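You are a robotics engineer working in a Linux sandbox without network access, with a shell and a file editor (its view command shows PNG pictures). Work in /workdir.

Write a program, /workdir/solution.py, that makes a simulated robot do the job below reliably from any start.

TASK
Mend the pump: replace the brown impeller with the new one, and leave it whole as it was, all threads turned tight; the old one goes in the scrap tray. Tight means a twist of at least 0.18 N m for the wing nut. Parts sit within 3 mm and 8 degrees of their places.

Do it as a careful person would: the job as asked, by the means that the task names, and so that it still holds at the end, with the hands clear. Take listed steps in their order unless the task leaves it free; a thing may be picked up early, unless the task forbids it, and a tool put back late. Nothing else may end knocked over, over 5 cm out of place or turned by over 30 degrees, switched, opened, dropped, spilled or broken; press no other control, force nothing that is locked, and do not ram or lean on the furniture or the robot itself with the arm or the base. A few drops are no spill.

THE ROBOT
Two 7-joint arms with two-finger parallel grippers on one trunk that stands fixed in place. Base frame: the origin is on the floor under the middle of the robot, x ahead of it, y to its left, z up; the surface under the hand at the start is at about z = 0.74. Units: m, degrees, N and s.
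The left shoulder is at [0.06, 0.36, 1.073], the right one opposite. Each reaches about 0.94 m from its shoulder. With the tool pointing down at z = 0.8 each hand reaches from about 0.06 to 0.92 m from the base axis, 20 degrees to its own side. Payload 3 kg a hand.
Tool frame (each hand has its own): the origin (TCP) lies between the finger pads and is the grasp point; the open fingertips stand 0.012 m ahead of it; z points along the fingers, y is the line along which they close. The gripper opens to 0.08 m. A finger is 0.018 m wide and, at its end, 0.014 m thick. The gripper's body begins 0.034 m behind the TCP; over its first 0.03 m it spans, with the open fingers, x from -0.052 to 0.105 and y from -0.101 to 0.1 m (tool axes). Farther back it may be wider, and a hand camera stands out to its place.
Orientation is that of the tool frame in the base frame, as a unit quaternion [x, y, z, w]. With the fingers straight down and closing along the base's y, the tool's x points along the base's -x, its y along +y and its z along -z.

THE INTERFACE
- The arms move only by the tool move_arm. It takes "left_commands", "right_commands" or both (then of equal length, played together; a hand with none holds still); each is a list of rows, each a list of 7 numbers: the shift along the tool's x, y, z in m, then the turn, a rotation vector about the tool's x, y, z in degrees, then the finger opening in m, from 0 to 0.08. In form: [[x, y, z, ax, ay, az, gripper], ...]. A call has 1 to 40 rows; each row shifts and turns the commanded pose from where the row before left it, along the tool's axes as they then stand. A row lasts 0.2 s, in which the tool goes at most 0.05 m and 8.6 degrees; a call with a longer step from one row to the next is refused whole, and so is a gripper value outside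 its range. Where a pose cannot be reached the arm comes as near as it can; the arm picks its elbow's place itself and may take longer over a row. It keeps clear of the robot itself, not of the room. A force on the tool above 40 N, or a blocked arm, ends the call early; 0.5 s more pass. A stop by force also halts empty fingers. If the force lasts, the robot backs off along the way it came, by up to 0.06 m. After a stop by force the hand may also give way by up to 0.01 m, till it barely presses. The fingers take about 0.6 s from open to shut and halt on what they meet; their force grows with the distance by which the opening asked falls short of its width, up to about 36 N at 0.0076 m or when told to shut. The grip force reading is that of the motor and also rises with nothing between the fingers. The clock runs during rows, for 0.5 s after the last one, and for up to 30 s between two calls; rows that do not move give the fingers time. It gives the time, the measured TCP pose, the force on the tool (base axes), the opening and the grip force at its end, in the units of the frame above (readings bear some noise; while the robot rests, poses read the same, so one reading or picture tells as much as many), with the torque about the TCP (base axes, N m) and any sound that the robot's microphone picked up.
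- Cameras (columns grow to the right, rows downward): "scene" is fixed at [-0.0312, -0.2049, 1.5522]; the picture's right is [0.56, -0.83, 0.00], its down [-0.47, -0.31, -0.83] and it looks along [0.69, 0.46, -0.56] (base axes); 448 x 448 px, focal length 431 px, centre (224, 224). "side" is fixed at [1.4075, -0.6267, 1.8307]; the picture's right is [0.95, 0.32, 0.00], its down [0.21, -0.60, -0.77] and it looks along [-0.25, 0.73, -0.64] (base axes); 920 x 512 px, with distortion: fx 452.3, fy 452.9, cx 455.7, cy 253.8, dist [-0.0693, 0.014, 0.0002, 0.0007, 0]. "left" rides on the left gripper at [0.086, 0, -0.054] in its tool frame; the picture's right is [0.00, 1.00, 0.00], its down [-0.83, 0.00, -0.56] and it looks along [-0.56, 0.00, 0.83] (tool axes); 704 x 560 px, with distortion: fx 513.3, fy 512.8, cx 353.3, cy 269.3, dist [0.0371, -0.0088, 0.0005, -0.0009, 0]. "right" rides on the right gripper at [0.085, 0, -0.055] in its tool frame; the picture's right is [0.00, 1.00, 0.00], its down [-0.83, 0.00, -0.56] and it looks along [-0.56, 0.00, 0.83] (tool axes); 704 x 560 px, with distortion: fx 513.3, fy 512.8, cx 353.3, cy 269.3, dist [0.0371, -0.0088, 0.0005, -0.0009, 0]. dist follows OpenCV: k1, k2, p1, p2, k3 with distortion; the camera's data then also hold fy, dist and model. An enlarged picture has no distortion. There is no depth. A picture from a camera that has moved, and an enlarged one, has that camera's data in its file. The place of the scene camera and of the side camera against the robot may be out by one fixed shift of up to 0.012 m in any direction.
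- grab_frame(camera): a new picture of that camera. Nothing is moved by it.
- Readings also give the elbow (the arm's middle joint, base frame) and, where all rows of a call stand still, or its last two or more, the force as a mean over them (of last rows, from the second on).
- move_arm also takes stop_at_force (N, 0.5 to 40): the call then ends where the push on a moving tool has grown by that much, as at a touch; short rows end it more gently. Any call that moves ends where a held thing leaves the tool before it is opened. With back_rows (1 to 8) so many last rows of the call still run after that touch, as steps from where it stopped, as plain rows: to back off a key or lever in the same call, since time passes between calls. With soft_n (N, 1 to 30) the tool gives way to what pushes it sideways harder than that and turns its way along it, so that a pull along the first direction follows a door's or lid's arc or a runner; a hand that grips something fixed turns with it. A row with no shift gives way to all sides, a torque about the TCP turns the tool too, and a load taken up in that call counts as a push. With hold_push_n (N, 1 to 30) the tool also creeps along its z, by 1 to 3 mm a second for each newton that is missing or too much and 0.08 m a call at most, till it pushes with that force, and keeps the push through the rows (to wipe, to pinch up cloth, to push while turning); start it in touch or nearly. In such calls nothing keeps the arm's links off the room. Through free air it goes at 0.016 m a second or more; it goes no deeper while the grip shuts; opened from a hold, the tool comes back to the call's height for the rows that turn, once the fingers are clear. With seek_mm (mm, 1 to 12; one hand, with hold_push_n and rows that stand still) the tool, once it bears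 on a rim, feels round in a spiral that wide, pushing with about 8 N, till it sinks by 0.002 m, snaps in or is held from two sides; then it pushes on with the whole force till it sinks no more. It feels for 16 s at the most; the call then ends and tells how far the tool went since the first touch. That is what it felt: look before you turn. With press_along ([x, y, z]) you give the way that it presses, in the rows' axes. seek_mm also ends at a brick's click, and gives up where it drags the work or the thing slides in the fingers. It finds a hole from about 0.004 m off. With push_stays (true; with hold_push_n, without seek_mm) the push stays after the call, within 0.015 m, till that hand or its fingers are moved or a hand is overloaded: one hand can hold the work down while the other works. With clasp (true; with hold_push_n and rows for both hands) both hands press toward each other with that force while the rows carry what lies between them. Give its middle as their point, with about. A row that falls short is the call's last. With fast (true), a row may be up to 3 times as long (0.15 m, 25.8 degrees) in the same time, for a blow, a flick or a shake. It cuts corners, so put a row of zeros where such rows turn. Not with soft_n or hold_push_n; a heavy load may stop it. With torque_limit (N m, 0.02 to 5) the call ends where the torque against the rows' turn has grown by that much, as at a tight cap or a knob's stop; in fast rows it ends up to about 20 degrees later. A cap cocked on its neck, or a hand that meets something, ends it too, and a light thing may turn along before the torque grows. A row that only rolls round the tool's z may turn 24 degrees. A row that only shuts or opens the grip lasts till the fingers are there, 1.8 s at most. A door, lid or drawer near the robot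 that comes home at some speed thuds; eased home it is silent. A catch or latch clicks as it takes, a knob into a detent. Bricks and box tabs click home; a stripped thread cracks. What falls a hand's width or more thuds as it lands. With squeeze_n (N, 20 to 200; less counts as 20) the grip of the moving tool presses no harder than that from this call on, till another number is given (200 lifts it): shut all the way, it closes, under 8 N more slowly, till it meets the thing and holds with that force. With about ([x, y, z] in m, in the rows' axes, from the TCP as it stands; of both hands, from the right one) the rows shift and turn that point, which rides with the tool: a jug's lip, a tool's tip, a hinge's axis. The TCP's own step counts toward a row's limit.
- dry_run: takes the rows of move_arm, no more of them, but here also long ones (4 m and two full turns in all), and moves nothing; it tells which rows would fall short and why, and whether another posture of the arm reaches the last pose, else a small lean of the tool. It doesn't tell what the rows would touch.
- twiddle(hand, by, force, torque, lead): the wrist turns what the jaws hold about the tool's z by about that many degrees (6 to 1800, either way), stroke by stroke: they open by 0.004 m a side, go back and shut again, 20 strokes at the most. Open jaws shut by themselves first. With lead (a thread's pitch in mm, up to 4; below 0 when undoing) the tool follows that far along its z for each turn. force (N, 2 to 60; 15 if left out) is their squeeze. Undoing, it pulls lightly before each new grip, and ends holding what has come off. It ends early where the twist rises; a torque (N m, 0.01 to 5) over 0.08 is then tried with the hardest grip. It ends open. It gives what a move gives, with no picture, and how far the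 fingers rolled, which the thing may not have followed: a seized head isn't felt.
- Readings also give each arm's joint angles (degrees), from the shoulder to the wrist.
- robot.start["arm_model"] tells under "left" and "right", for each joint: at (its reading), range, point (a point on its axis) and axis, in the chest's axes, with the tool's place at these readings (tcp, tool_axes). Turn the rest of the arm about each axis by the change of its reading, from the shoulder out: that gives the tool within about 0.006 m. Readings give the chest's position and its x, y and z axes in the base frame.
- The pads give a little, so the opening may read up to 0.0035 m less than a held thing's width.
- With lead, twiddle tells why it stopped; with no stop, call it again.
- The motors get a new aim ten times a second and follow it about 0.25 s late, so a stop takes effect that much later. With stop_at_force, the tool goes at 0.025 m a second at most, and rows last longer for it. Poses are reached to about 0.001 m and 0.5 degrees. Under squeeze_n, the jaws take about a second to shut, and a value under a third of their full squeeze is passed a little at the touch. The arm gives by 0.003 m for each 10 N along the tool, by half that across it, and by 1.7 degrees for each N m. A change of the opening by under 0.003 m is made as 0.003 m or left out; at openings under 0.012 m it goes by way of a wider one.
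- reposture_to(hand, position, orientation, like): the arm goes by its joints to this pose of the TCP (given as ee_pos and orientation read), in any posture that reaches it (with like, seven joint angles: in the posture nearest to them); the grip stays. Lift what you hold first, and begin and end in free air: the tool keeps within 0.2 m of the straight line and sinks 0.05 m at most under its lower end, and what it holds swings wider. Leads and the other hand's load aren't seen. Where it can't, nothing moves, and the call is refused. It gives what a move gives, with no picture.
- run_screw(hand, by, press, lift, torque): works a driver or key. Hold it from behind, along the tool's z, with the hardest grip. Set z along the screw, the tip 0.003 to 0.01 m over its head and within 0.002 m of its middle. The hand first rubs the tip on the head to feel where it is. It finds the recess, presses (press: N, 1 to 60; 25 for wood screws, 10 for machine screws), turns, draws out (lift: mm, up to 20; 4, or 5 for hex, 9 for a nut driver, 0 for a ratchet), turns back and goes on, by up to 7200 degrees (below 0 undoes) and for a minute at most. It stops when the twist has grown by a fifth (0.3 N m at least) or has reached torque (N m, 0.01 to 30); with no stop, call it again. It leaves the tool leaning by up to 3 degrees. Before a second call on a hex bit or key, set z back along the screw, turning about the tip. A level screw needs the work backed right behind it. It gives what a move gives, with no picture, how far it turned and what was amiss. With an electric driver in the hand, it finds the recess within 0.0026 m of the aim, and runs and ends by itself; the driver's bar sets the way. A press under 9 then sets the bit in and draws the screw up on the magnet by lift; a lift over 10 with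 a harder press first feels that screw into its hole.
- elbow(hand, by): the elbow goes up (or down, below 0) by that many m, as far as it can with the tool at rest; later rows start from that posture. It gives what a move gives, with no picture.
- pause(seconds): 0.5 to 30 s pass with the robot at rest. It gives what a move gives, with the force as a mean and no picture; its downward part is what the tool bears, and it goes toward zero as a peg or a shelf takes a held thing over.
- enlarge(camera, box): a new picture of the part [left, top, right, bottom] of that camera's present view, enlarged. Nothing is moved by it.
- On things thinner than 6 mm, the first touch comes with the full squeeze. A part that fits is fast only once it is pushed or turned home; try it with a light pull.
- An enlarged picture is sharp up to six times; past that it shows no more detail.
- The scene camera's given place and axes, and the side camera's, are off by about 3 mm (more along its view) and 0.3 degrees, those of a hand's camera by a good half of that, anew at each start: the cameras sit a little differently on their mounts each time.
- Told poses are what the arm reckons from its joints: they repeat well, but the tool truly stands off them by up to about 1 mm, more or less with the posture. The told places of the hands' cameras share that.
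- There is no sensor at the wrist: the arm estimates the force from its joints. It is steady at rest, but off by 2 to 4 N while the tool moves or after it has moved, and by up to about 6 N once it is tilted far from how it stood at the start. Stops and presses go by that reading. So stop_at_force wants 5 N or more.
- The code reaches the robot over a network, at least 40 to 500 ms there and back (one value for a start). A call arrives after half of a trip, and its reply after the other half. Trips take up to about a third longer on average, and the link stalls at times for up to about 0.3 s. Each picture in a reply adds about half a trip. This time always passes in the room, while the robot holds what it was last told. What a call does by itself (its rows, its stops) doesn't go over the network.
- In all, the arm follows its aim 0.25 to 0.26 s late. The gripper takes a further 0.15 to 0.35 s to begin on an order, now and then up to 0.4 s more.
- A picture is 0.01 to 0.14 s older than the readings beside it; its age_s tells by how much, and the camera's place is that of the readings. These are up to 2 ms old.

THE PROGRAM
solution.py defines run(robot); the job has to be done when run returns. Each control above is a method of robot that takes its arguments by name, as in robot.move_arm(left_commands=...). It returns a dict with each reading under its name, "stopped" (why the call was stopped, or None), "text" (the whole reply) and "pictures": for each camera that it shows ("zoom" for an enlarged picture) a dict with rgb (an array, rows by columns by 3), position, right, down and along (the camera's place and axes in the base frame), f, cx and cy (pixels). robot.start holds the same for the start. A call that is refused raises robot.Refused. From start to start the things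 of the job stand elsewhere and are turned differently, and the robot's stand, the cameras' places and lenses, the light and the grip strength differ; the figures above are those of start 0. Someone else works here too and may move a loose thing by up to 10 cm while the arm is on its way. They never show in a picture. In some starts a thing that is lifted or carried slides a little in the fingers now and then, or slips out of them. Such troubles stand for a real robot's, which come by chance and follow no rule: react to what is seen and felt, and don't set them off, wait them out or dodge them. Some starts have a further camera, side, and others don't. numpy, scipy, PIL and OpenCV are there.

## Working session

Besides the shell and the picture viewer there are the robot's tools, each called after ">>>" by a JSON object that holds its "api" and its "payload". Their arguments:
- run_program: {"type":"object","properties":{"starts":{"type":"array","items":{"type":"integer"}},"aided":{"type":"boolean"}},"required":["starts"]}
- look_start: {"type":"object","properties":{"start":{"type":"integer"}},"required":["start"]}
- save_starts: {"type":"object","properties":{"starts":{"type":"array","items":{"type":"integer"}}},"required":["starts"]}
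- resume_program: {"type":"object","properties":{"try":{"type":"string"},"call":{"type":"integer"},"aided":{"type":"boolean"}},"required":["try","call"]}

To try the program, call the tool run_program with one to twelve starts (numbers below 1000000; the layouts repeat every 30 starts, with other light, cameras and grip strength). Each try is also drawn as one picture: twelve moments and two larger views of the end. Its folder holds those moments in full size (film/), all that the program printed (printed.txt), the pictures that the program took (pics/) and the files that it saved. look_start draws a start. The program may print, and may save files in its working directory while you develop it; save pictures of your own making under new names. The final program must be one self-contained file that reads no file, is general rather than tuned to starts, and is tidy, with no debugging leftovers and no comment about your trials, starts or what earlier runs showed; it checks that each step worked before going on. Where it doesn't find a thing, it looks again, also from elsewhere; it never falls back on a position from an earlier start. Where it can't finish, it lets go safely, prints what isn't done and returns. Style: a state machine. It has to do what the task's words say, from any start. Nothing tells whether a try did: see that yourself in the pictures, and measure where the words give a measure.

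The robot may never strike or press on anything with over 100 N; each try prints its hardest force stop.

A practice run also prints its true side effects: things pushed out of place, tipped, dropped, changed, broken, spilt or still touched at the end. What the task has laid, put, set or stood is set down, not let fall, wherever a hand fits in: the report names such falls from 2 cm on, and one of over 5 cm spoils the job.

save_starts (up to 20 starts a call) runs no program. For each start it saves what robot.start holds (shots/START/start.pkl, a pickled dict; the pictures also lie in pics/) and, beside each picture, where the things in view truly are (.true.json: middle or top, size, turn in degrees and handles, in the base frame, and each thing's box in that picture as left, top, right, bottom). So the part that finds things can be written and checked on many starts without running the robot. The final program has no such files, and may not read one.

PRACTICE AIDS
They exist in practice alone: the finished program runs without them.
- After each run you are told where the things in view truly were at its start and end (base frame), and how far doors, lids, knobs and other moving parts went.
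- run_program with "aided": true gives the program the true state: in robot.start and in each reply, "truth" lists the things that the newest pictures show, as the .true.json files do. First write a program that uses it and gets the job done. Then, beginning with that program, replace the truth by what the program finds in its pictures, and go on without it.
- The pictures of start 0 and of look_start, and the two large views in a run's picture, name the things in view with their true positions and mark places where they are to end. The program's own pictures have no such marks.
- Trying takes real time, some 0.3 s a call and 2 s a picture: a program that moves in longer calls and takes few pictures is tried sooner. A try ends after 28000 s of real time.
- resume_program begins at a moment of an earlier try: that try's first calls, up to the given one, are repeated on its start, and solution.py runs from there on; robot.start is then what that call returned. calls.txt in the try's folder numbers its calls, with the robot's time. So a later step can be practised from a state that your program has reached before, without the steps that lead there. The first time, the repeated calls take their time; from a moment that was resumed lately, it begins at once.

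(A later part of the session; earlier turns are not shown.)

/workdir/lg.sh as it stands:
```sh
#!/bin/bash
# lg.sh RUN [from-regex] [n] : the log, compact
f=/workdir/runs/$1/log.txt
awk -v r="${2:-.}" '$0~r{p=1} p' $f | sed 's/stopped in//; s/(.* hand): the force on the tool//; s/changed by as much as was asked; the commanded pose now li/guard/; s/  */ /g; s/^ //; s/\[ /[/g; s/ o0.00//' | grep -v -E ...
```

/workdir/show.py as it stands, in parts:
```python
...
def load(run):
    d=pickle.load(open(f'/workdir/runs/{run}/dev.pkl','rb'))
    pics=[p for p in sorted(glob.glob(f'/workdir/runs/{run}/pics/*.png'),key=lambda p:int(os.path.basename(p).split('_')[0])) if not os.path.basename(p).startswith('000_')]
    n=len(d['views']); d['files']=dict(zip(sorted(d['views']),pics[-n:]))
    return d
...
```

```bash
cd /workdir; for s in 1 3 6; do echo "--- $s"; ./lg.sh 028_start$s 'scrap_old' 34 'settle|pump \(|grip moved|elbow|refit brown' | cut -c1-140; done
```

```text
--- 1
509 #288 ===== scrap_old_impeller
509 #289 load brown impeller (-15.6 0.0 -25.1) y3.2 t34.2 s0.92 n135 v68
516 #290 short right [0.0017 -0.0024 -0.0027 0.006 0. 0.002 ] (360.0 -468.1 1080.0) y0.0 t0.0 [-2.0, -45.3, -15.3, 155.6, -12.0, 68.9, -8.6]
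521 #294 load brown impeller (-15.5 0.1 -25.1) y3.2 t34.7 s0.91 n131 v70
525 #296 stop left row 6 (left hand): the held thing left the tool; the commanded pose is now the measured one [0.1 -0.1 2. ] (601.2 20.8 78
526 #297 PRINT scrap_old_impeller: the brown impeller slipped out of the fingers
526 #297 ===== recover
532 #300 spot brown impeller (600.6 19.8 749.4) y-5.8 t0.2 s0.81 o0.80 n149 v71
540 #306 spot brown impeller (600.7 19.7 749.8) y84.3 t0.2 s0.84 o0.89 n153 v74
540 #306 spot brown impeller (601.0 18.7 748.9) y84.3 t0.4 s0.82 o0.73 n147 v74
540 #306 spot brown impeller (600.3 19.5 749.5) y-5.7 t0.3 s0.83 o0.91 n147 v74
540 #306 size up brown impeller (600.6 19.5 750.3) y84.3 t0.3 s0.80 n428 v74
540 #306 ===== scrap_old_impeller
553 #308 short right [-0.0011 -0.0014 -0.0043 -0.0094 0.0033 0.0008] (600.6 19.5 851.2) y-144.9 t0.0 [39.2, 35.2, -4.5, 101.5, 4.3, 43.1, -1
561 #316 calibrate (600.5 19.6 750.0) y84.4 t0.1 s0.80 n577 v78
561 #316 mount right (-0.4 -0.1 -1.5) y0.0 t0.1 [-0.09 0.02 0.02]
572 #324 grasp brown impeller 0.015 [-1.4 0. 0.3]
577 #327 refit scrap tray (735.6 -176.5 744.5) y1.3 t0.2 s0.79 o0.98 n101 v81
577 #328 load brown impeller (-0.9 -0.1 -25.1) y-45.5 t0.4 s0.90 n96 v82
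581 #331 tray share 0.99
585 #333 stop right row 9 changed by as much as was asked; the commanded pose now l [-1.3 -0.8 0.8] (736.5 -175.1 779.9) y60.0 t0.1
586 #334 set down brown impeller short 6.2 [-1.2 -0.6 0.4] (735.6 -176.5 748.5) y14.7 t0.0
590 #337 refit scrap tray (735.8 -176.6 744.1) y1.3 t0.3 s0.81 o0.98 n103 v84
590 #338 load brown impeller (-1.0 -0.1 -25.0) y-45.4 t0.3 s0.90 n96 v85
592 #340 tray share 0.99
596 #342 stop right row 8 changed by as much as was asked; the commanded pose now l [0.1 -1. 0.6] (737.0 -175.5 779.5) y60.0 t0.1
597 #343 set down brown impeller short 6.4 [0.2 -0.8 0.2] (735.8 -176.6 748.1) y14.8 t0.0
600 #346 refit scrap tray (736.1 -176.6 744.1) y1.3 t0.4 s0.81 o0.98 n103 v87
600 #347 load brown impeller (-1.0 -0.1 -25.0) y-45.3 t0.2 s0.89 n95 v88
603 #349 tray share 0.99
606 #351 stop right row 8 changed by as much as was asked; the commanded pose now l [-2.5 0.1 0.4] (737.0 -175.4 779.5) y60.0 t0.1
607 #352 set down brown impeller short 6.4 [-2.6 0.1 0.4] (736.1 -176.6 748.1) y14.9 t0.0
611 #355 refit scrap tray (735.9 -176.3 744.0) y1.4 t0.3 s0.79 o0.98 n101 v90
611 #356 load brown impeller (-0.7 -0.1 -29.3) y-45.2 t0.5 s0.89 n108 v91
--- 3
648 #304 ===== scrap_old_impeller
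659 #308 refit scrap tray (725.0 -269.3 743.0) y90.4 t0.4 s0.79 o0.98 n92 v78
659 #309 load brown impeller (-15.5 0.1 -24.7) y148.1 t31.3 s0.90 n130 v79
663 #311 tray share 0.96
668 #313 stop right row 8 changed by as much as was asked; the commanded pose now l [0.4 -0.7 -0.2] (726.7 -269.6 782.5) y52.5 t31.3
669 #314 set down brown impeller short 6.3 [0.4 -0.4 -0.2] (725.0 -269.3 747.0) y-159.1 t0.0
673 #317 refit scrap tray (725.2 -269.3 742.9) y90.4 t0.4 s0.81 o0.98 n95 v81
673 #318 load brown impeller (-15.4 0.2 -24.6) y148.1 t31.4 s0.90 n130 v82
677 #320 tray share 0.95
682 #322 stop right row 8 changed by as much as was asked; the commanded pose now l [1.1 -0.4 -0.1] (725.9 -268.7 782.5) y52.9 t31.5
683 #323 set down brown impeller short 6.5 [1.3 -0.4 -0.1] (725.2 -269.3 746.9) y-159.2 t0.0
687 #326 refit scrap tray (725.4 -269.4 742.8) y90.4 t0.4 s0.81 o0.98 n95 v84
687 #327 load brown impeller (-15.4 0.1 -24.5) y148.1 t31.7 s0.90 n129 v85
693 #330 load brown impeller (-15.2 0.1 -24.7) y148.1 t31.3 s0.88 n127 v87
699 #332 set down brown impeller short -0.6 [2.1 -0.9 1.5] (570.0 190.0 750.0) y-149.7 t0.0
714 #341 grasp brown impeller 0.0148 [-0.4 -1.8 3.1]
721 #344 refit scrap tray (725.4 -269.2 742.7) y90.4 t0.4 s0.82 o0.98 n104 v90
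721 #345 load brown impeller (-1.3 0.1 -26.5) y134.8 t0.3 s0.90 n101 v91
724 #347 tray share 0.99
729 #349 stop right row 8 changed by as much as was asked; the commanded pose now l [-0.6 -2.3 3.1] (727.1 -268.2 780.0) y52.9 t0.2
731 #350 set down brown impeller short 6.9 [-0.5 -2.3 3.2] (725.4 -269.2 746.7) y-172.4 t0.0
735 #353 refit scrap tray (725.4 -269.3 742.9) y90.4 t0.5 s0.82 o0.98 n105 v93
735 #354 load brown impeller (-1.4 0.1 -26.5) y134.9 t0.4 s0.89 n100 v94
738 #356 tray share 0.99
743 #358 stop right row 9 changed by as much as was asked; the commanded pose now l [-1.5 -3. 0.5] (727.3 -268.2 780.0) y52.9 t0.5
745 #359 set down brown impeller short 6.7 [-1.3 -2.8 0.1] (725.4 -269.3 746.9) y-172.3 t0.0
749 #362 refit scrap tray (725.5 -269.3 742.9) y90.4 t0.4 s0.83 o0.98 n105 v96
749 #363 load brown impeller (-1.5 0.2 -28.9) y134.8 t0.7 s0.90 n108 v97
752 #365 tray share 0.99
757 #367 stop right row 8 changed by as much as was asked; the commanded pose now l [0.3 -1.6 1.3] (726.3 -269.0 782.7) y53.0 t0.7
759 #368 set down brown impeller short 6.9 [0.1 -1.2 0.9] (725.5 -269.3 746.9) y-172.4 t0.0
762 #371 refit scrap tray (725.4 -269.3 742.9) y90.4 t0.4 s0.83 o0.98 n106 v99
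762 #372 load brown impeller (-1.4 0.2 -29.0) y134.8 t0.9 s0.90 n109 v100
766 #374 tray share 0.99
--- 6
534 #293 ===== scrap_old_impeller
534 #294 load brown impeller (-13.2 0.6 -26.6) y15.7 t27.6 s0.90 n130 v70
543 #296 short left [-0.002 -0.0006 -0.0008 -0.0028 0.0061 -0.0068] (731.3 -160.1 827.0) y-52.7 t27.6 [40.5, 64.9, -5.0, 61.0, 21.5, 28.6, -
544 #298 tray share 0.77
548 #300 set down brown impeller short 7.0 [-1.1 2.7 9.3] (732.2 -160.2 747.4) y-37.0 t0.0
550 #302 load brown impeller (-13.4 0.6 -26.6) y15.7 t28.2 s0.90 n131 v72
551 #304 tray share 0.78
555 #306 set down brown impeller short 6.4 [-0.4 1.9 10.7] (732.2 -160.2 747.4) y-37.1 t0.0
556 #308 load brown impeller (-13.5 0.6 -26.4) y15.7 t28.7 s0.91 n132 v74
558 #310 tray share 0.78
562 #312 stop left row 9 guard [1.6 2.4 2.5] (731.9 -160.4 783.6) y-52.7 t28.8
563 #313 set down brown impeller short 6.5 [1.3 2.7 2.7] (732.2 -160.2 747.4) y-37.1 t0.0
564 #315 load brown impeller (-13.8 0.6 -26.2) y15.7 t29.4 s0.90 n130 v76
566 #317 tray share 0.78
570 #319 set down brown impeller short 6.6 [-0.5 2.8 11. ] (732.2 -160.2 747.4) y-37.1 t0.0
571 #321 load brown impeller (-14.0 0.6 -26.1) y15.6 t29.9 s0.90 n130 v78
573 #323 tray share 0.78
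577 #325 stop left row 7 guard [0.8 2.4 1.7] (730.9 -159.9 788.6) y-52.9 t30.1
578 #326 set down brown impeller short 11.6 [0.7 2.3 1.3] (732.2 -160.2 747.4) y-37.1 t0.0
579 #328 load brown impeller (-16.1 0.4 -31.2) y14.7 t32.4 s0.86 n136 v80
581 #330 tray share 0.77
585 #332 set down brown impeller short 6.1 [0.2 2. 10.6] (732.2 -160.2 747.4) y-38.0 t0.0
586 #334 load brown impeller (-17.0 0.3 -30.3) y14.8 t32.7 s0.90 n142 v82
588 #336 tray share 0.78
592 #338 set down brown impeller short 6.1 [0. 3.3 10.7] (732.2 -160.2 747.4) y-38.0 t0.0
593 #340 load brown impeller (-17.2 0.3 -29.9) y14.9 t33.2 s0.91 n142 v84
594 #342 tray share 0.78
598 #344 stop left row 8 guard [0.4 1.6 2.5] (731.5 -158.7 788.4) y-52.4 t33.3
599 #345 set down brown impeller short 6.5 [0.6 1.5 2.2] (732.2 -160.2 747.4) y-37.9 t0.0
600 #347 load brown impeller (-17.5 0.3 -29.7) y14.9 t33.7 s0.91 n143 v86
602 #349 tray share 0.78
606 #351 stop left row 9 guard [1.8 2.9 1.8] (731.3 -160.2 788.5) y-52.6 t33.8
607 #352 set down brown impeller short 6.7 [2.2 3.2 1.5] (732.2 -160.2 747.4) y-37.9 t0.0
608 #354 load brown impeller (-17.7 0.2 -29.5) y14.9 t34.3 s0.92 n144 v88
```

```bash
cd /workdir && python3 - <<'EOF'
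import json,glob
for n in range(20):
    T={}
    for f in glob.glob(f'/workdir/shots/{n}/pics/*.true.json'):
        for t in json.load(open(f))['things']:
            if 'tray' in t['name']: T[str(sorted(t))]=t
    print(n,[{k:v for k,v in t.items() if k in('centre','size','yaw','top')} for t in T.values()])
EOF
python3 show.py 028_start3 2 800 90 028_start1/81 027_start15/93 028_start6/72
```

```text
0 [{'top': [0.612, -0.132, 0.754], 'size': [0.1, 0.1], 'yaw': -91.0}, {'centre': [0.612, -0.132, 0.761], 'size': [0.11, 0.11, 0.022], 'yaw': -91.0}, {'centre': [0.612, -0.132, 0.761], 'size': [0.11, 0.11, 0.022], 'yaw': -91.0}]
1 [{'top': [0.736, -0.178, 0.754], 'size': [0.1, 0.1], 'yaw': -89.0}, {'centre': [0.736, -0.178, 0.761], 'size': [0.11, 0.11, 0.022], 'yaw': -89.0}, {'centre': [0.736, -0.178, 0.761], 'size': [0.11, 0.11, 0.022], 'yaw': -89.0}]
2 [{'top': [0.779, -0.144, 0.754], 'size': [0.1, 0.1], 'yaw': -90.0}, {'centre': [0.779, -0.144, 0.761], 'size': [0.11, 0.11, 0.022], 'yaw': -90.0}, {'centre': [0.779, -0.144, 0.761], 'size': [0.11, 0.11, 0.022], 'yaw': -90.0}]
3 [{'top': [0.724, -0.272, 0.754], 'size': [0.1, 0.1], 'yaw': -90.0}, {'centre': [0.724, -0.272, 0.761], 'size': [0.11, 0.11, 0.022], 'yaw': -90.0}, {'centre': [0.724, -0.272, 0.761], 'size': [0.11, 0.11, 0.022], 'yaw': -90.0}]
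4 [{'top': [0.563, -0.032, 0.754], 'size': [0.1, 0.1], 'yaw': 1.0}, {'centre': [0.563, -0.032, 0.761], 'size': [0.11, 0.11, 0.022], 'yaw': 1.0}, {'centre': [0.563, -0.032, 0.761], 'size': [0.11, 0.11, 0.022], 'yaw': 1.0}]
5 [{'top': [0.769, -0.053, 0.754], 'size': [0.1, 0.1], 'yaw': -92.0}, {'centre': [0.769, -0.053, 0.761], 'size': [0.11, 0.11, 0.022], 'yaw': -92.0}]
6 [{'top': [0.729, -0.159, 0.754], 'size': [0.1, 0.1], 'yaw': 121.0}, {'centre': [0.729, -0.159, 0.761], 'size': [0.11, 0.11, 0.022], 'yaw': 121.0}]
7 [{'top': [0.736, -0.2, 0.754], 'size': [0.1, 0.1], 'yaw': -88.0}, {'centre': [0.736, -0.2, 0.761], 'size': [0.11, 0.11, 0.022], 'yaw': -88.0}, {'centre': [0.736, -0.2, 0.761], 'size': [0.11, 0.11, 0.022], 'yaw': -88.0}]
8 [{'top': [0.787, -0.215, 0.754], 'size': [0.1, 0.1], 'yaw': -91.0}, {'centre': [0.787, -0.215, 0.761], 'size': [0.11, 0.11, 0.022], 'yaw': -91.0}, {'centre': [0.787, -0.215, 0.761], 'size': [0.11, 0.11, 0.022], 'yaw': -91.0}]
9 [{'top': [0.711, -0.198, 0.754], 'size': [0.1, 0.1], 'yaw': -91.0}, {'centre': [0.711, -0.198, 0.761], 'size': [0.11, 0.11, 0.022], 'yaw': -91.0}, {'centre': [0.711, -0.198, 0.761], 'size': [0.11, 0.11, 0.022], 'yaw': -91.0}]
10 [{'top': [0.781, -0.141, 0.754], 'size': [0.1, 0.1], 'yaw': -88.0}, {'centre': [0.781, -0.141, 0.761], 'size': [0.11, 0.11, 0.022], 'yaw': -88.0}, {'centre': [0.781, -0.141, 0.761], 'size': [0.11, 0.11, 0.022], 'yaw': -88.0}]
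11 [{'top': [0.677, -0.238, 0.754], 'size': [0.1, 0.1], 'yaw': -90.0}, {'centre': [0.677, -0.238, 0.761], 'size': [0.11, 0.11, 0.022], 'yaw': -90.0}, {'centre': [0.677, -0.238, 0.761], 'size': [0.11, 0.11, 0.022], 'yaw': -90.0}]
12 [{'top': [0.674, -0.068, 0.754], 'size': [0.1, 0.1], 'yaw': -91.0}, {'centre': [0.674, -0.068, 0.761], 'size': [0.11, 0.11, 0.022], 'yaw': -91.0}, {'centre': [0.674, -0.068, 0.761], 'size': [0.11, 0.11, 0.022], 'yaw': -91.0}]
13 [{'top': [0.779, -0.091, 0.754], 'size': [0.1, 0.1], 'yaw': -91.0}, {'centre': [0.779, -0.091, 0.761], 'size': [0.11, 0.11, 0.022], 'yaw': -91.0}]
14 [{'top': [0.728, -0.043, 0.754], 'size': [0.1, 0.1], 'yaw': -89.0}, {'centre': [0.728, -0.043, 0.761], 'size': [0.11, 0.11, 0.022], 'yaw': -89.0}, {'centre': [0.728, -0.043, 0.761], 'size': [0.11, 0.11, 0.022], 'yaw': -89.0}]
15 [{'top': [0.735, -0.254, 0.754], 'size': [0.1, 0.1], 'yaw': -90.0}, {'centre': [0.735, -0.254, 0.761], 'size': [0.11, 0.11, 0.022], 'yaw': -90.0}, {'centre': [0.735, -0.254, 0.761], 'size': [0.11, 0.11, 0.022], 'yaw': -90.0}]
16 [{'top': [0.771, -0.055, 0.754], 'size': [0.1, 0.1], 'yaw': -89.0}, {'centre': [0.771, -0.055, 0.761], 'size': [0.11, 0.11, 0.022], 'yaw': -89.0}, {'centre': [0.771, -0.055, 0.761], 'size': [0.11, 0.11, 0.022], 'yaw': -89.0}]
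17 [{'top': [0.785, -0.2, 0.754], 'size': [0.1, 0.1], 'yaw': -90.0}, {'centre': [0.785, -0.2, 0.761], 'size': [0.11, 0.11, 0.022], 'yaw': -90.0}, {'centre': [0.785, -0.2, 0.761], 'size': [0.11, 0.11, 0.022], 'yaw': -90.0}]
18 [{'top': [0.722, -0.155, 0.754], 'size': [0.1, 0.1], 'yaw': -92.0}, {'centre': [0.722, -0.155, 0.761], 'size': [0.11, 0.11, 0.022], 'yaw': -92.0}, {'centre': [0.722, -0.155, 0.761], 'size': [0.11, 0.11, 0.022], 'yaw': -92.0}]
19 [{'top': [0.794, -0.121, 0.754], 'size': [0.1, 0.1], 'yaw': -89.0}, {'centre': [0.794, -0.121, 0.761], 'size': [0.11, 0.11, 0.022], 'yaw': -89.0}, {'centre': [0.794, -0.121, 0.761], 'size': [0.11, 0.11, 0.022], 'yaw': -89.0}]
```

View /workdir/tmp/m.png

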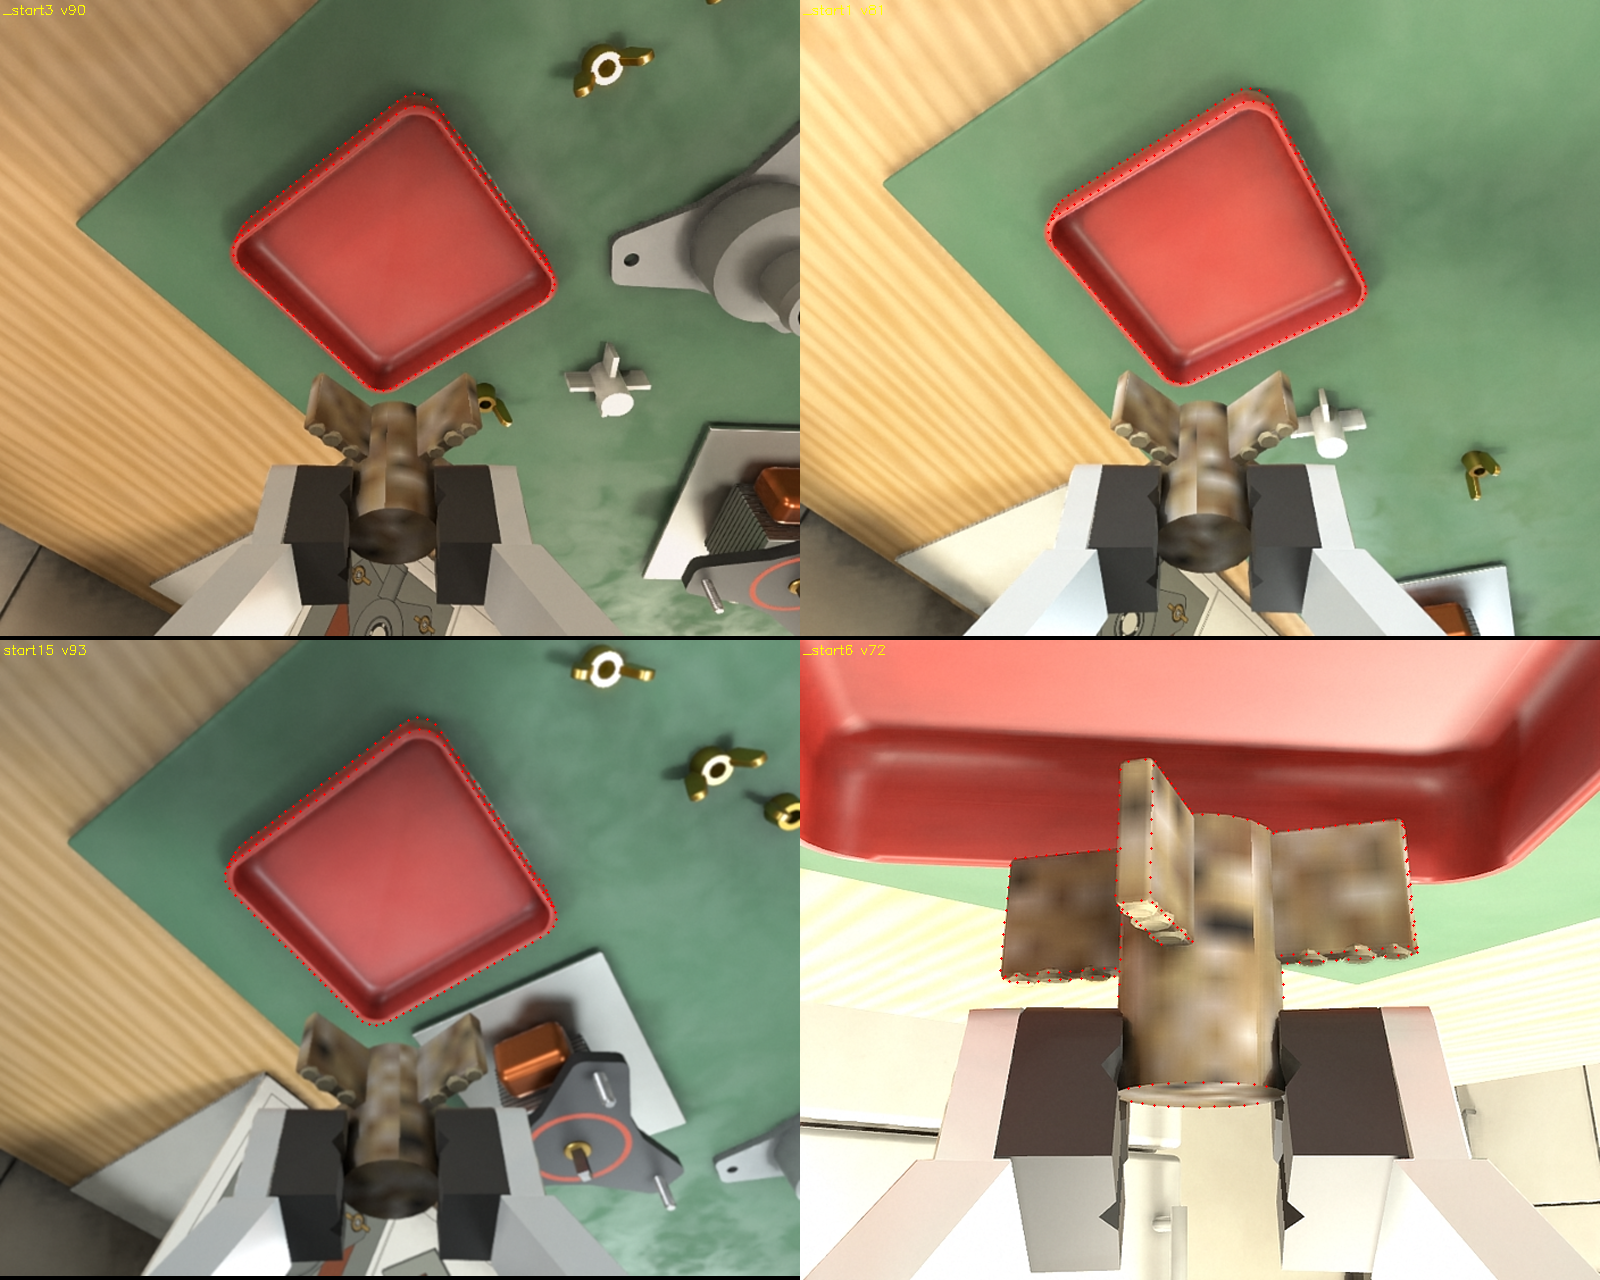

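```bash
cd /workdir && ./lg.sh 028_start5 'take_off_housing' 110 'settle|grip moved|on seat|wings' | cut -c1-150; grep -n "" runs/028_start5/calls.txt | sed -n 1,3p
```

```text
571 #256 ===== take_off_housing
576 #258 pump (742.7 286.6 750.3) y-104.9 t0.1 s0.70 n425 v68
588 #264 grasp housing 0.0294 [0.8 -2.5 0.6]
595 #266 short left [0.002 -0.0005 0. 0.0008 0.0002 -0.0028] (690.3 469.9 843.9) y-5.1 t0.1 [21.1, 38.7, -33.5, 106.1, 29.8, 44.2, -33.4] []
596 #268 load housing (-0.8 -0.2 -53.5) y-90.0 t0.5 s0.81 n232 v69
601 #270 stop left row 6 guard [1.7 0. 0.2] (691.1 470.6 818.6) y-4.9 t0.7
603 #271 set down housing short 15.1 [1.7 -0.9 -0.3] (690.0 470.0 750.0) y-94.9 t0.0
608 #273 SOUND heard: thud
608 #273 stop left row 15 (left hand): the held thing left the tool; the commanded pose is now the measured one [-0.4 0.1 -1.1] (640.3 -51.6 903.0) y9
610 #274 PRINT take_off_housing: the housing slipped out of the fingers
610 #274 ===== recover
613 #276 spot housing (639.0 -27.1 748.7) y-78.5 t0.1 s0.70 o0.95 n274 v70
613 #276 ===== take_off_housing
613 #276 ===== pull_old_impeller
617 #278 pump (742.5 286.3 749.9) y-104.9 t0.2 s0.81 n370 v71
617 #279 seated brown impeller (742.4 286.2 803.7) y-104.8 t0.5 s0.90 n163 v72
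630 #284 grasp brown impeller 0.0149 [1.4 -1. -0.3]
642 #288 stop right row 5 passed its limit at 40 N (the readings are from after the [0.4 0. 0.2] (702.6 248.3 817.5) y43.2 t40.5
642 #288 PRINT pull_old_impeller: the second hand cannot hold the motor down
642 #288 ===== recover
647 #290 ===== pull_old_impeller
654 #291 short right [0.0009 -0.0007 0.0031 -0.002 0. 0.004 ] (360.0 -468.1 1080.0) y0.0 t0.0 [7.9, -47.2, -24.7, 155.6, -18.9, 69.9, -2.5] []
659 #294 pump (742.6 286.6 750.1) y-104.9 t0.1 s0.79 n374 v73
659 #295 seated brown impeller (742.4 286.4 804.3) y-104.9 t0.9 s0.93 n163 v74
676 #302 grasp brown impeller 0.0149 [2.6 0.2 0.9]
682 #303 short right [0.0018 0.0004 0.0016 0.0017 0.0005 -0.0017] (660.8 210.1 885.8) y43.1 t40.0 [46.2, 51.8, -2.5, 84.0, 6.8, 4.4, -4.4] []
698 #308 pulled [0.5 1. 29.6] [1.4 0.7 -1.9] 0.9 0.0149
704 #311 ===== scrap_old_impeller
710 #312 short right [0.0002 -0.0014 -0.0021 0.002 -0.002 -0.004 ] (360.0 -468.1 1080.0) y0.0 t0.0 [11.8, -48.5, -27.3, 154.7, -21.3, 71.8, -0.2] []
715 #315 refit scrap tray (771.8 -55.4 745.4) y-2.4 t1.6 s0.75 o0.98 n69 v75
715 #316 load brown impeller (-12.7 0.5 -26.4) y31.8 t30.1 s0.89 n123 v76
720 #318 tray share 0.86
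725 #320 stop left row 9 guard [2. 0. -0.3] (772.1 -53.1 783.7) y-75.1 t30.0
726 #321 set down brown impeller short 5.0 [1.9 -0.2 -0.4] (771.8 -55.4 749.4) y-43.4 t0.0
731 #324 refit scrap tray (771.5 -55.5 745.1) y-2.3 t1.6 s0.74 o0.98 n70 v78
731 #325 load brown impeller (-12.7 0.4 -26.4) y31.9 t30.1 s0.89 n122 v79
736 #327 tray share 0.86
741 #329 stop left row 9 guard [2.1 -1.6 2.2] (772.2 -53.4 783.7) y-75.4 t30.2
742 #330 set down brown impeller short 5.4 [2. -1.7 1.8] (771.5 -55.5 749.1) y-43.4 t0.0
747 #333 refit scrap tray (771.6 -55.7 745.0) y-2.3 t1.5 s0.72 o0.98 n71 v81
747 #334 load brown impeller (-12.6 0.4 -26.3) y31.9 t30.2 s0.88 n121 v82
752 #336 tray share 0.87
757 #338 stop left row 9 guard [1.1 -2.4 -0.4] (771.8 -53.9 783.7) y-75.1 t29.9
758 #339 set down brown impeller short 5.5 [1. -2.6 -0.4] (771.6 -55.7 749.0) y-43.4 t0.0
763 #342 refit scrap tray (771.7 -55.7 744.8) y-2.3 t1.4 s0.71 o0.98 n68 v84
763 #343 load brown impeller (-12.2 0.4 -26.7) y41.1 t30.0 s0.89 n113 v85
768 #345 tray share 0.85
773 #347 set down brown impeller short 5.5 [0.3 1.2 9.1] (771.7 -55.7 748.8) y-34.1 t0.0
778 #350 refit scrap tray (769.9 -55.3 745.6) y-1.3 t1.3 s0.55 o0.98 n55 v87
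778 #351 load brown impeller (-12.2 0.5 -26.6) y41.4 t30.3 s0.88 n111 v88
783 #353 tray share 0.94
789 #355 stop left row 9 guard [2.2 0.7 1.7] (767.0 -56.5 783.6) y14.8 t30.5
790 #356 set down brown impeller short 4.9 [2.1 0.7 1.6] (769.9 -55.3 749.6) y56.1 t0.0
796 #359 elbow left [58.5, 65.6, -38.7, 69.0, 15.7, 34.7, 48.7] [42.7, 58.5, -14.5, 68.9, -19.2, 35.1, 66.0] [-0.1 0.2 0.3]
800 #361 refit scrap tray (769.4 -55.4 745.9) y-2.3 t1.6 s0.74 o0.96 n86 v90
800 #361 refit brown impeller (770.3 -56.4 749.5) y51.7 t0.5 s0.41 o0.89 n75 v90
800 #361 spot brown impeller (770.2 -57.9 751.0) y56.6 t0.2 s0.71 o0.79 n130 v90
800 #361 ===== fit_new_impeller
805 #363 refit new impeller (621.9 80.2 750.4) y7.0 t0.3 s0.31 o0.85 n56 v91
805 #363 spot new impeller (619.0 79.8 750.5) y7.1 t0.4 s0.85 o0.91 n153 v91
808 #365 refit new impeller (619.1 79.5 750.1) y6.9 t0.2 s0.83 o0.98 n303 v92
808 #365 refit new impeller (619.1 79.3 750.0) y6.9 t0.2 s0.91 o0.98 n168 v92
819 #371 grasp new impeller 0.0149 [0.2 -2.5 0.9]
822 #373 load new impeller (0.3 0.2 -25.7) y45.0 t0.1 s0.88 n89 v93
826 #375 pump (742.7 286.7 750.1) y-104.9 t0.1 s0.82 n423 v94
829 #378 load new impeller (0.1 0.3 -25.6) y45.3 t0.2 s0.89 n91 v96
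829 #378 pump (742.8 286.6 750.3) y-104.9 t0.1 s0.84 n348 v96
840 #383 probe new impeller sunk 2.3 [0.3 1.2 5.9]
842 #384 stop left row 5 guard [1. 0.5 -8.5] (741.8 286.6 838.0) y29.8 t0.4
843 #385 down new impeller short 2.9 [1.1 0.5 -10.5]
847 #386 ===== press_new_impeller
850 #387 short left [-0.0016 0.0003 -0.0042 0.0009 0.0018 -0.0007] (742.6 286.7 890.6) y-51.1 t0.0 [-2.8, 36.0, 10.5, 93.9, -8.0, 50.7, -40.3] []
852 #389 pump (743.0 286.5 750.1) y-104.9 t0.2 s0.81 n365 v97
852 #390 seated new impeller (742.9 286.2 812.4) y-104.9 t1.2 s0.88 n161 v98
865 #395 stop left row 19 changed by as much as was asked; the commanded pose now l [1.8 1. 2.3] (743.8 287.0 841.3) y-51.1 t0.1
865 #395 pressed -8.5 8.5 [1.8 1. 2.3]
868 #398 pump (743.2 286.4 750.0) y-104.9 t0.2 s0.81 n364 v99
868 #399 seated new impeller (743.0 286.3 804.2) y-104.8 t0.4 s0.89 n162 v100
868 #399 ===== fit_housing
874 #401 refit housing (638.9 -26.9 750.0) y-78.4 t0.0 s0.78 o0.98 n263 v101
876 #402 short left [0.0008 0.0009 0.0019 -0.006 -0.0006 0.0067] (638.9 -26.9 832.0) y11.6 t0.0 [31.3, 43.3, 3.0, 91.1, -3.2, 45.9, 47.1] []
878 #404 refit housing (639.0 -27.0 749.9) y-78.4 t0.0 s0.78 o0.98 n514 v102
878 #404 refit housing (639.0 -27.1 749.8) y-78.4 t0.1 s0.81 o0.98 n259 v102
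885 #407 grasp housing 0.0294 [-0.7 -1.1 2.3]
887 #409 load housing (0.2 0.7 -54.1) y-90.2 t0.4 s0.79 n228 v103
890 #410 stop left row 5 (left hand): the held thing left the tool; the commanded pose is now the measured one [0.6 -2. -0.9] (653.5 16.4 906.0) y8.1 
892 #411 PRINT fit_housing: the housing slipped out of the fingers
892 #411 ===== recover
894 #413 spot housing (652.8 -14.6 749.2) y-83.2 t0.0 s0.67 o0.89 n252 v104
894 #413 ===== fit_housing
899 #415 refit housing (653.2 -14.4 749.9) y-83.0 t0.1 s0.76 o0.98 n255 v105
902 #417 refit housing (653.2 -14.5 750.0) y-83.0 t0.1 s0.76 o0.98 n501 v106
902 #417 refit housing (653.3 -14.5 750.0) y-83.0 t0.1 s0.82 o0.98 n262 v106
910 #421 grasp housing 0.0294 [0.4 0. 0.5]
912 #423 load housing (0.0 0.6 -54.1) y-90.2 t0.3 s0.80 n230 v107
917 #425 pump (743.6 286.6 750.4) y-105.0 t0.5 s0.73 n201 v108
920 #427 load housing (0.0 0.6 -54.1) y-90.2 t0.3 s0.84 n242 v109
920 #427 pump (743.7 286.3 750.8) y-104.9 t0.6 s0.65 n127 v109
929 #432 probe housing sunk 3.9 [1.2 1. 0.5]
932 #433 down housing short -0.6 [1.3 0. -0.5]
937 #436 pump (743.0 286.7 750.1) y-105.0 t0.2 s0.71 n411 v110
937 #436 seated housing (742.8 286.8 802.0) y-104.8 t0.0 s0.76 n256 v110
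937 #436 ===== put_on_nuts
943 #438 refit wing nut 1 (710.2 99.0 749.9) y61.1 t0.2 s0.38 o0.75 n60 v111
943 #438 spot wing nut 1 (712.1 99.5 748.6) y53.2 t0.5 s0.81 o0.81 n129 v111
945 #440 refit wing nut 1 (712.4 100.0 750.3) y53.8 t0.4 s0.78 o0.95 n247 v112
945 #440 refit wing nut 1 (711.8 99.3 749.3) y54.0 t0.3 s0.89 o0.96 n145 v112
957 #446 grasp wing nut 1 0.0026 [1. -0.4 0.3]
959 #448 load wing nut 1 (0.8 0.3 -24.5) y179.8 t0.3 s0.89 n66 v113
966 #450 pump (742.8 287.2 750.0) y-104.8 t0.1 s0.82 n360 v114
1:1 3.7 s move_arm
2:2 6.5 s move_arm
3:3 7.0 s grab_frame
```

```bash
cd /workdir && python3 show.py 028_start5 2 800 69 70 104 103; cat tmp/x6.py; grep "=====" runs/028_start0/log.txt | head -20
```

```text
def truth_of(part):
    t = [x for x in DEV['truth'] if ('nut' if part.shape is NUT else 'impeller') in x['name']]
    t.sort(key=lambda x: np.linalg.norm(np.array(x['centre']) - part.middle))
    return [(x['centre'], x['yaw'], x['tilt']) for x in t[:1]], part.middle.round(4)
def EXTRA(job, state):
    job.survey(); job.calibrate(); job.draw_pump_near()
    arm, bench = job.arm, job.bench
    nut = bench.nuts[1]
    job.unscrew(nut); arm.rise(0.012, 0.004).run()
    rng = np.random.default_rng(int(bench.motor.pose[0, 3] * 1e4))
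    for trial in (4, 5, 0, 2, 1, 3):
        part = nut if trial < 4 else bench.new
        try:
            if arm.load is not part:
                if arm.load: job.put_aside(arm)
                job.bring(part)
            frame = job.spare_place(arm, part, arm)
            hand = frame @ inverse(part.grip)
            hand = raised(hand, 0.025) @ pose(rotation=turn('x', 30 if trial % 2 else -30)) if trial < 4 else raised(hand, 0.04 + 0.04 * (trial - 4)) @ pitched(60 if trial == 4 else 35)
            if trial < 4: hand = raised(hand, 0.015)
            if trial in (2, 3):
                hand = raised(frame @ inverse(part.grip), 0)
                c = bench.seat(nut)[:3, 3]
                hand = upright(*(c + np.r_[rng.normal(0, 0.012, 2), 0.075]), job.side_yaw(nut))
            job.travel(arm, hand)
            arm.load, part.place, part.pose = None, 'lost', arm.pose @ part.grip
            arm.jaws(0.04).rest(5).run()
            note('DROPPED', trial, where(part.pose))
            job.back_off(arm)
            job.find_again(part)
            note('FOUND', part.place, where(part.pose), truth_of(part))
            if part.place == 'pump': part.place = 'bench'
            for k in range(3):
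                try:
                    job.bring(part); break
                except Trouble as t:
                    note('TROUBLE', t); job.setbacks += 1; job.recover()
            job.setbacks = 0
            note('BROUGHT', arm.load is part)
        except Trouble as t:
            note('FAILED', t, truth_of(part)); job.back_off(arm)
            if trial < 4: break
    job.stand_clear()
    0 #0 ===== survey
   10 #5 ===== calibrate
   20 #13 ===== draw_pump_near
   20 #13 ===== take_off_nuts
  160 #93 ===== take_off_nuts
  302 #173 ===== take_off_nuts
  443 #257 ===== take_off_nuts
  443 #257 ===== take_off_housing
  470 #273 ===== pull_old_impeller
  505 #291 ===== scrap_old_impeller
  526 #303 ===== fit_new_impeller
  558 #328 ===== press_new_impeller
  571 #338 ===== fit_housing
  607 #365 ===== put_on_nuts
  812 #482 ===== put_on_nuts
 1006 #597 ===== put_on_nuts
 1239 #743 ===== put_on_nuts
 1239 #743 ===== put_pump_back
 1239 #743 ===== inspect
```

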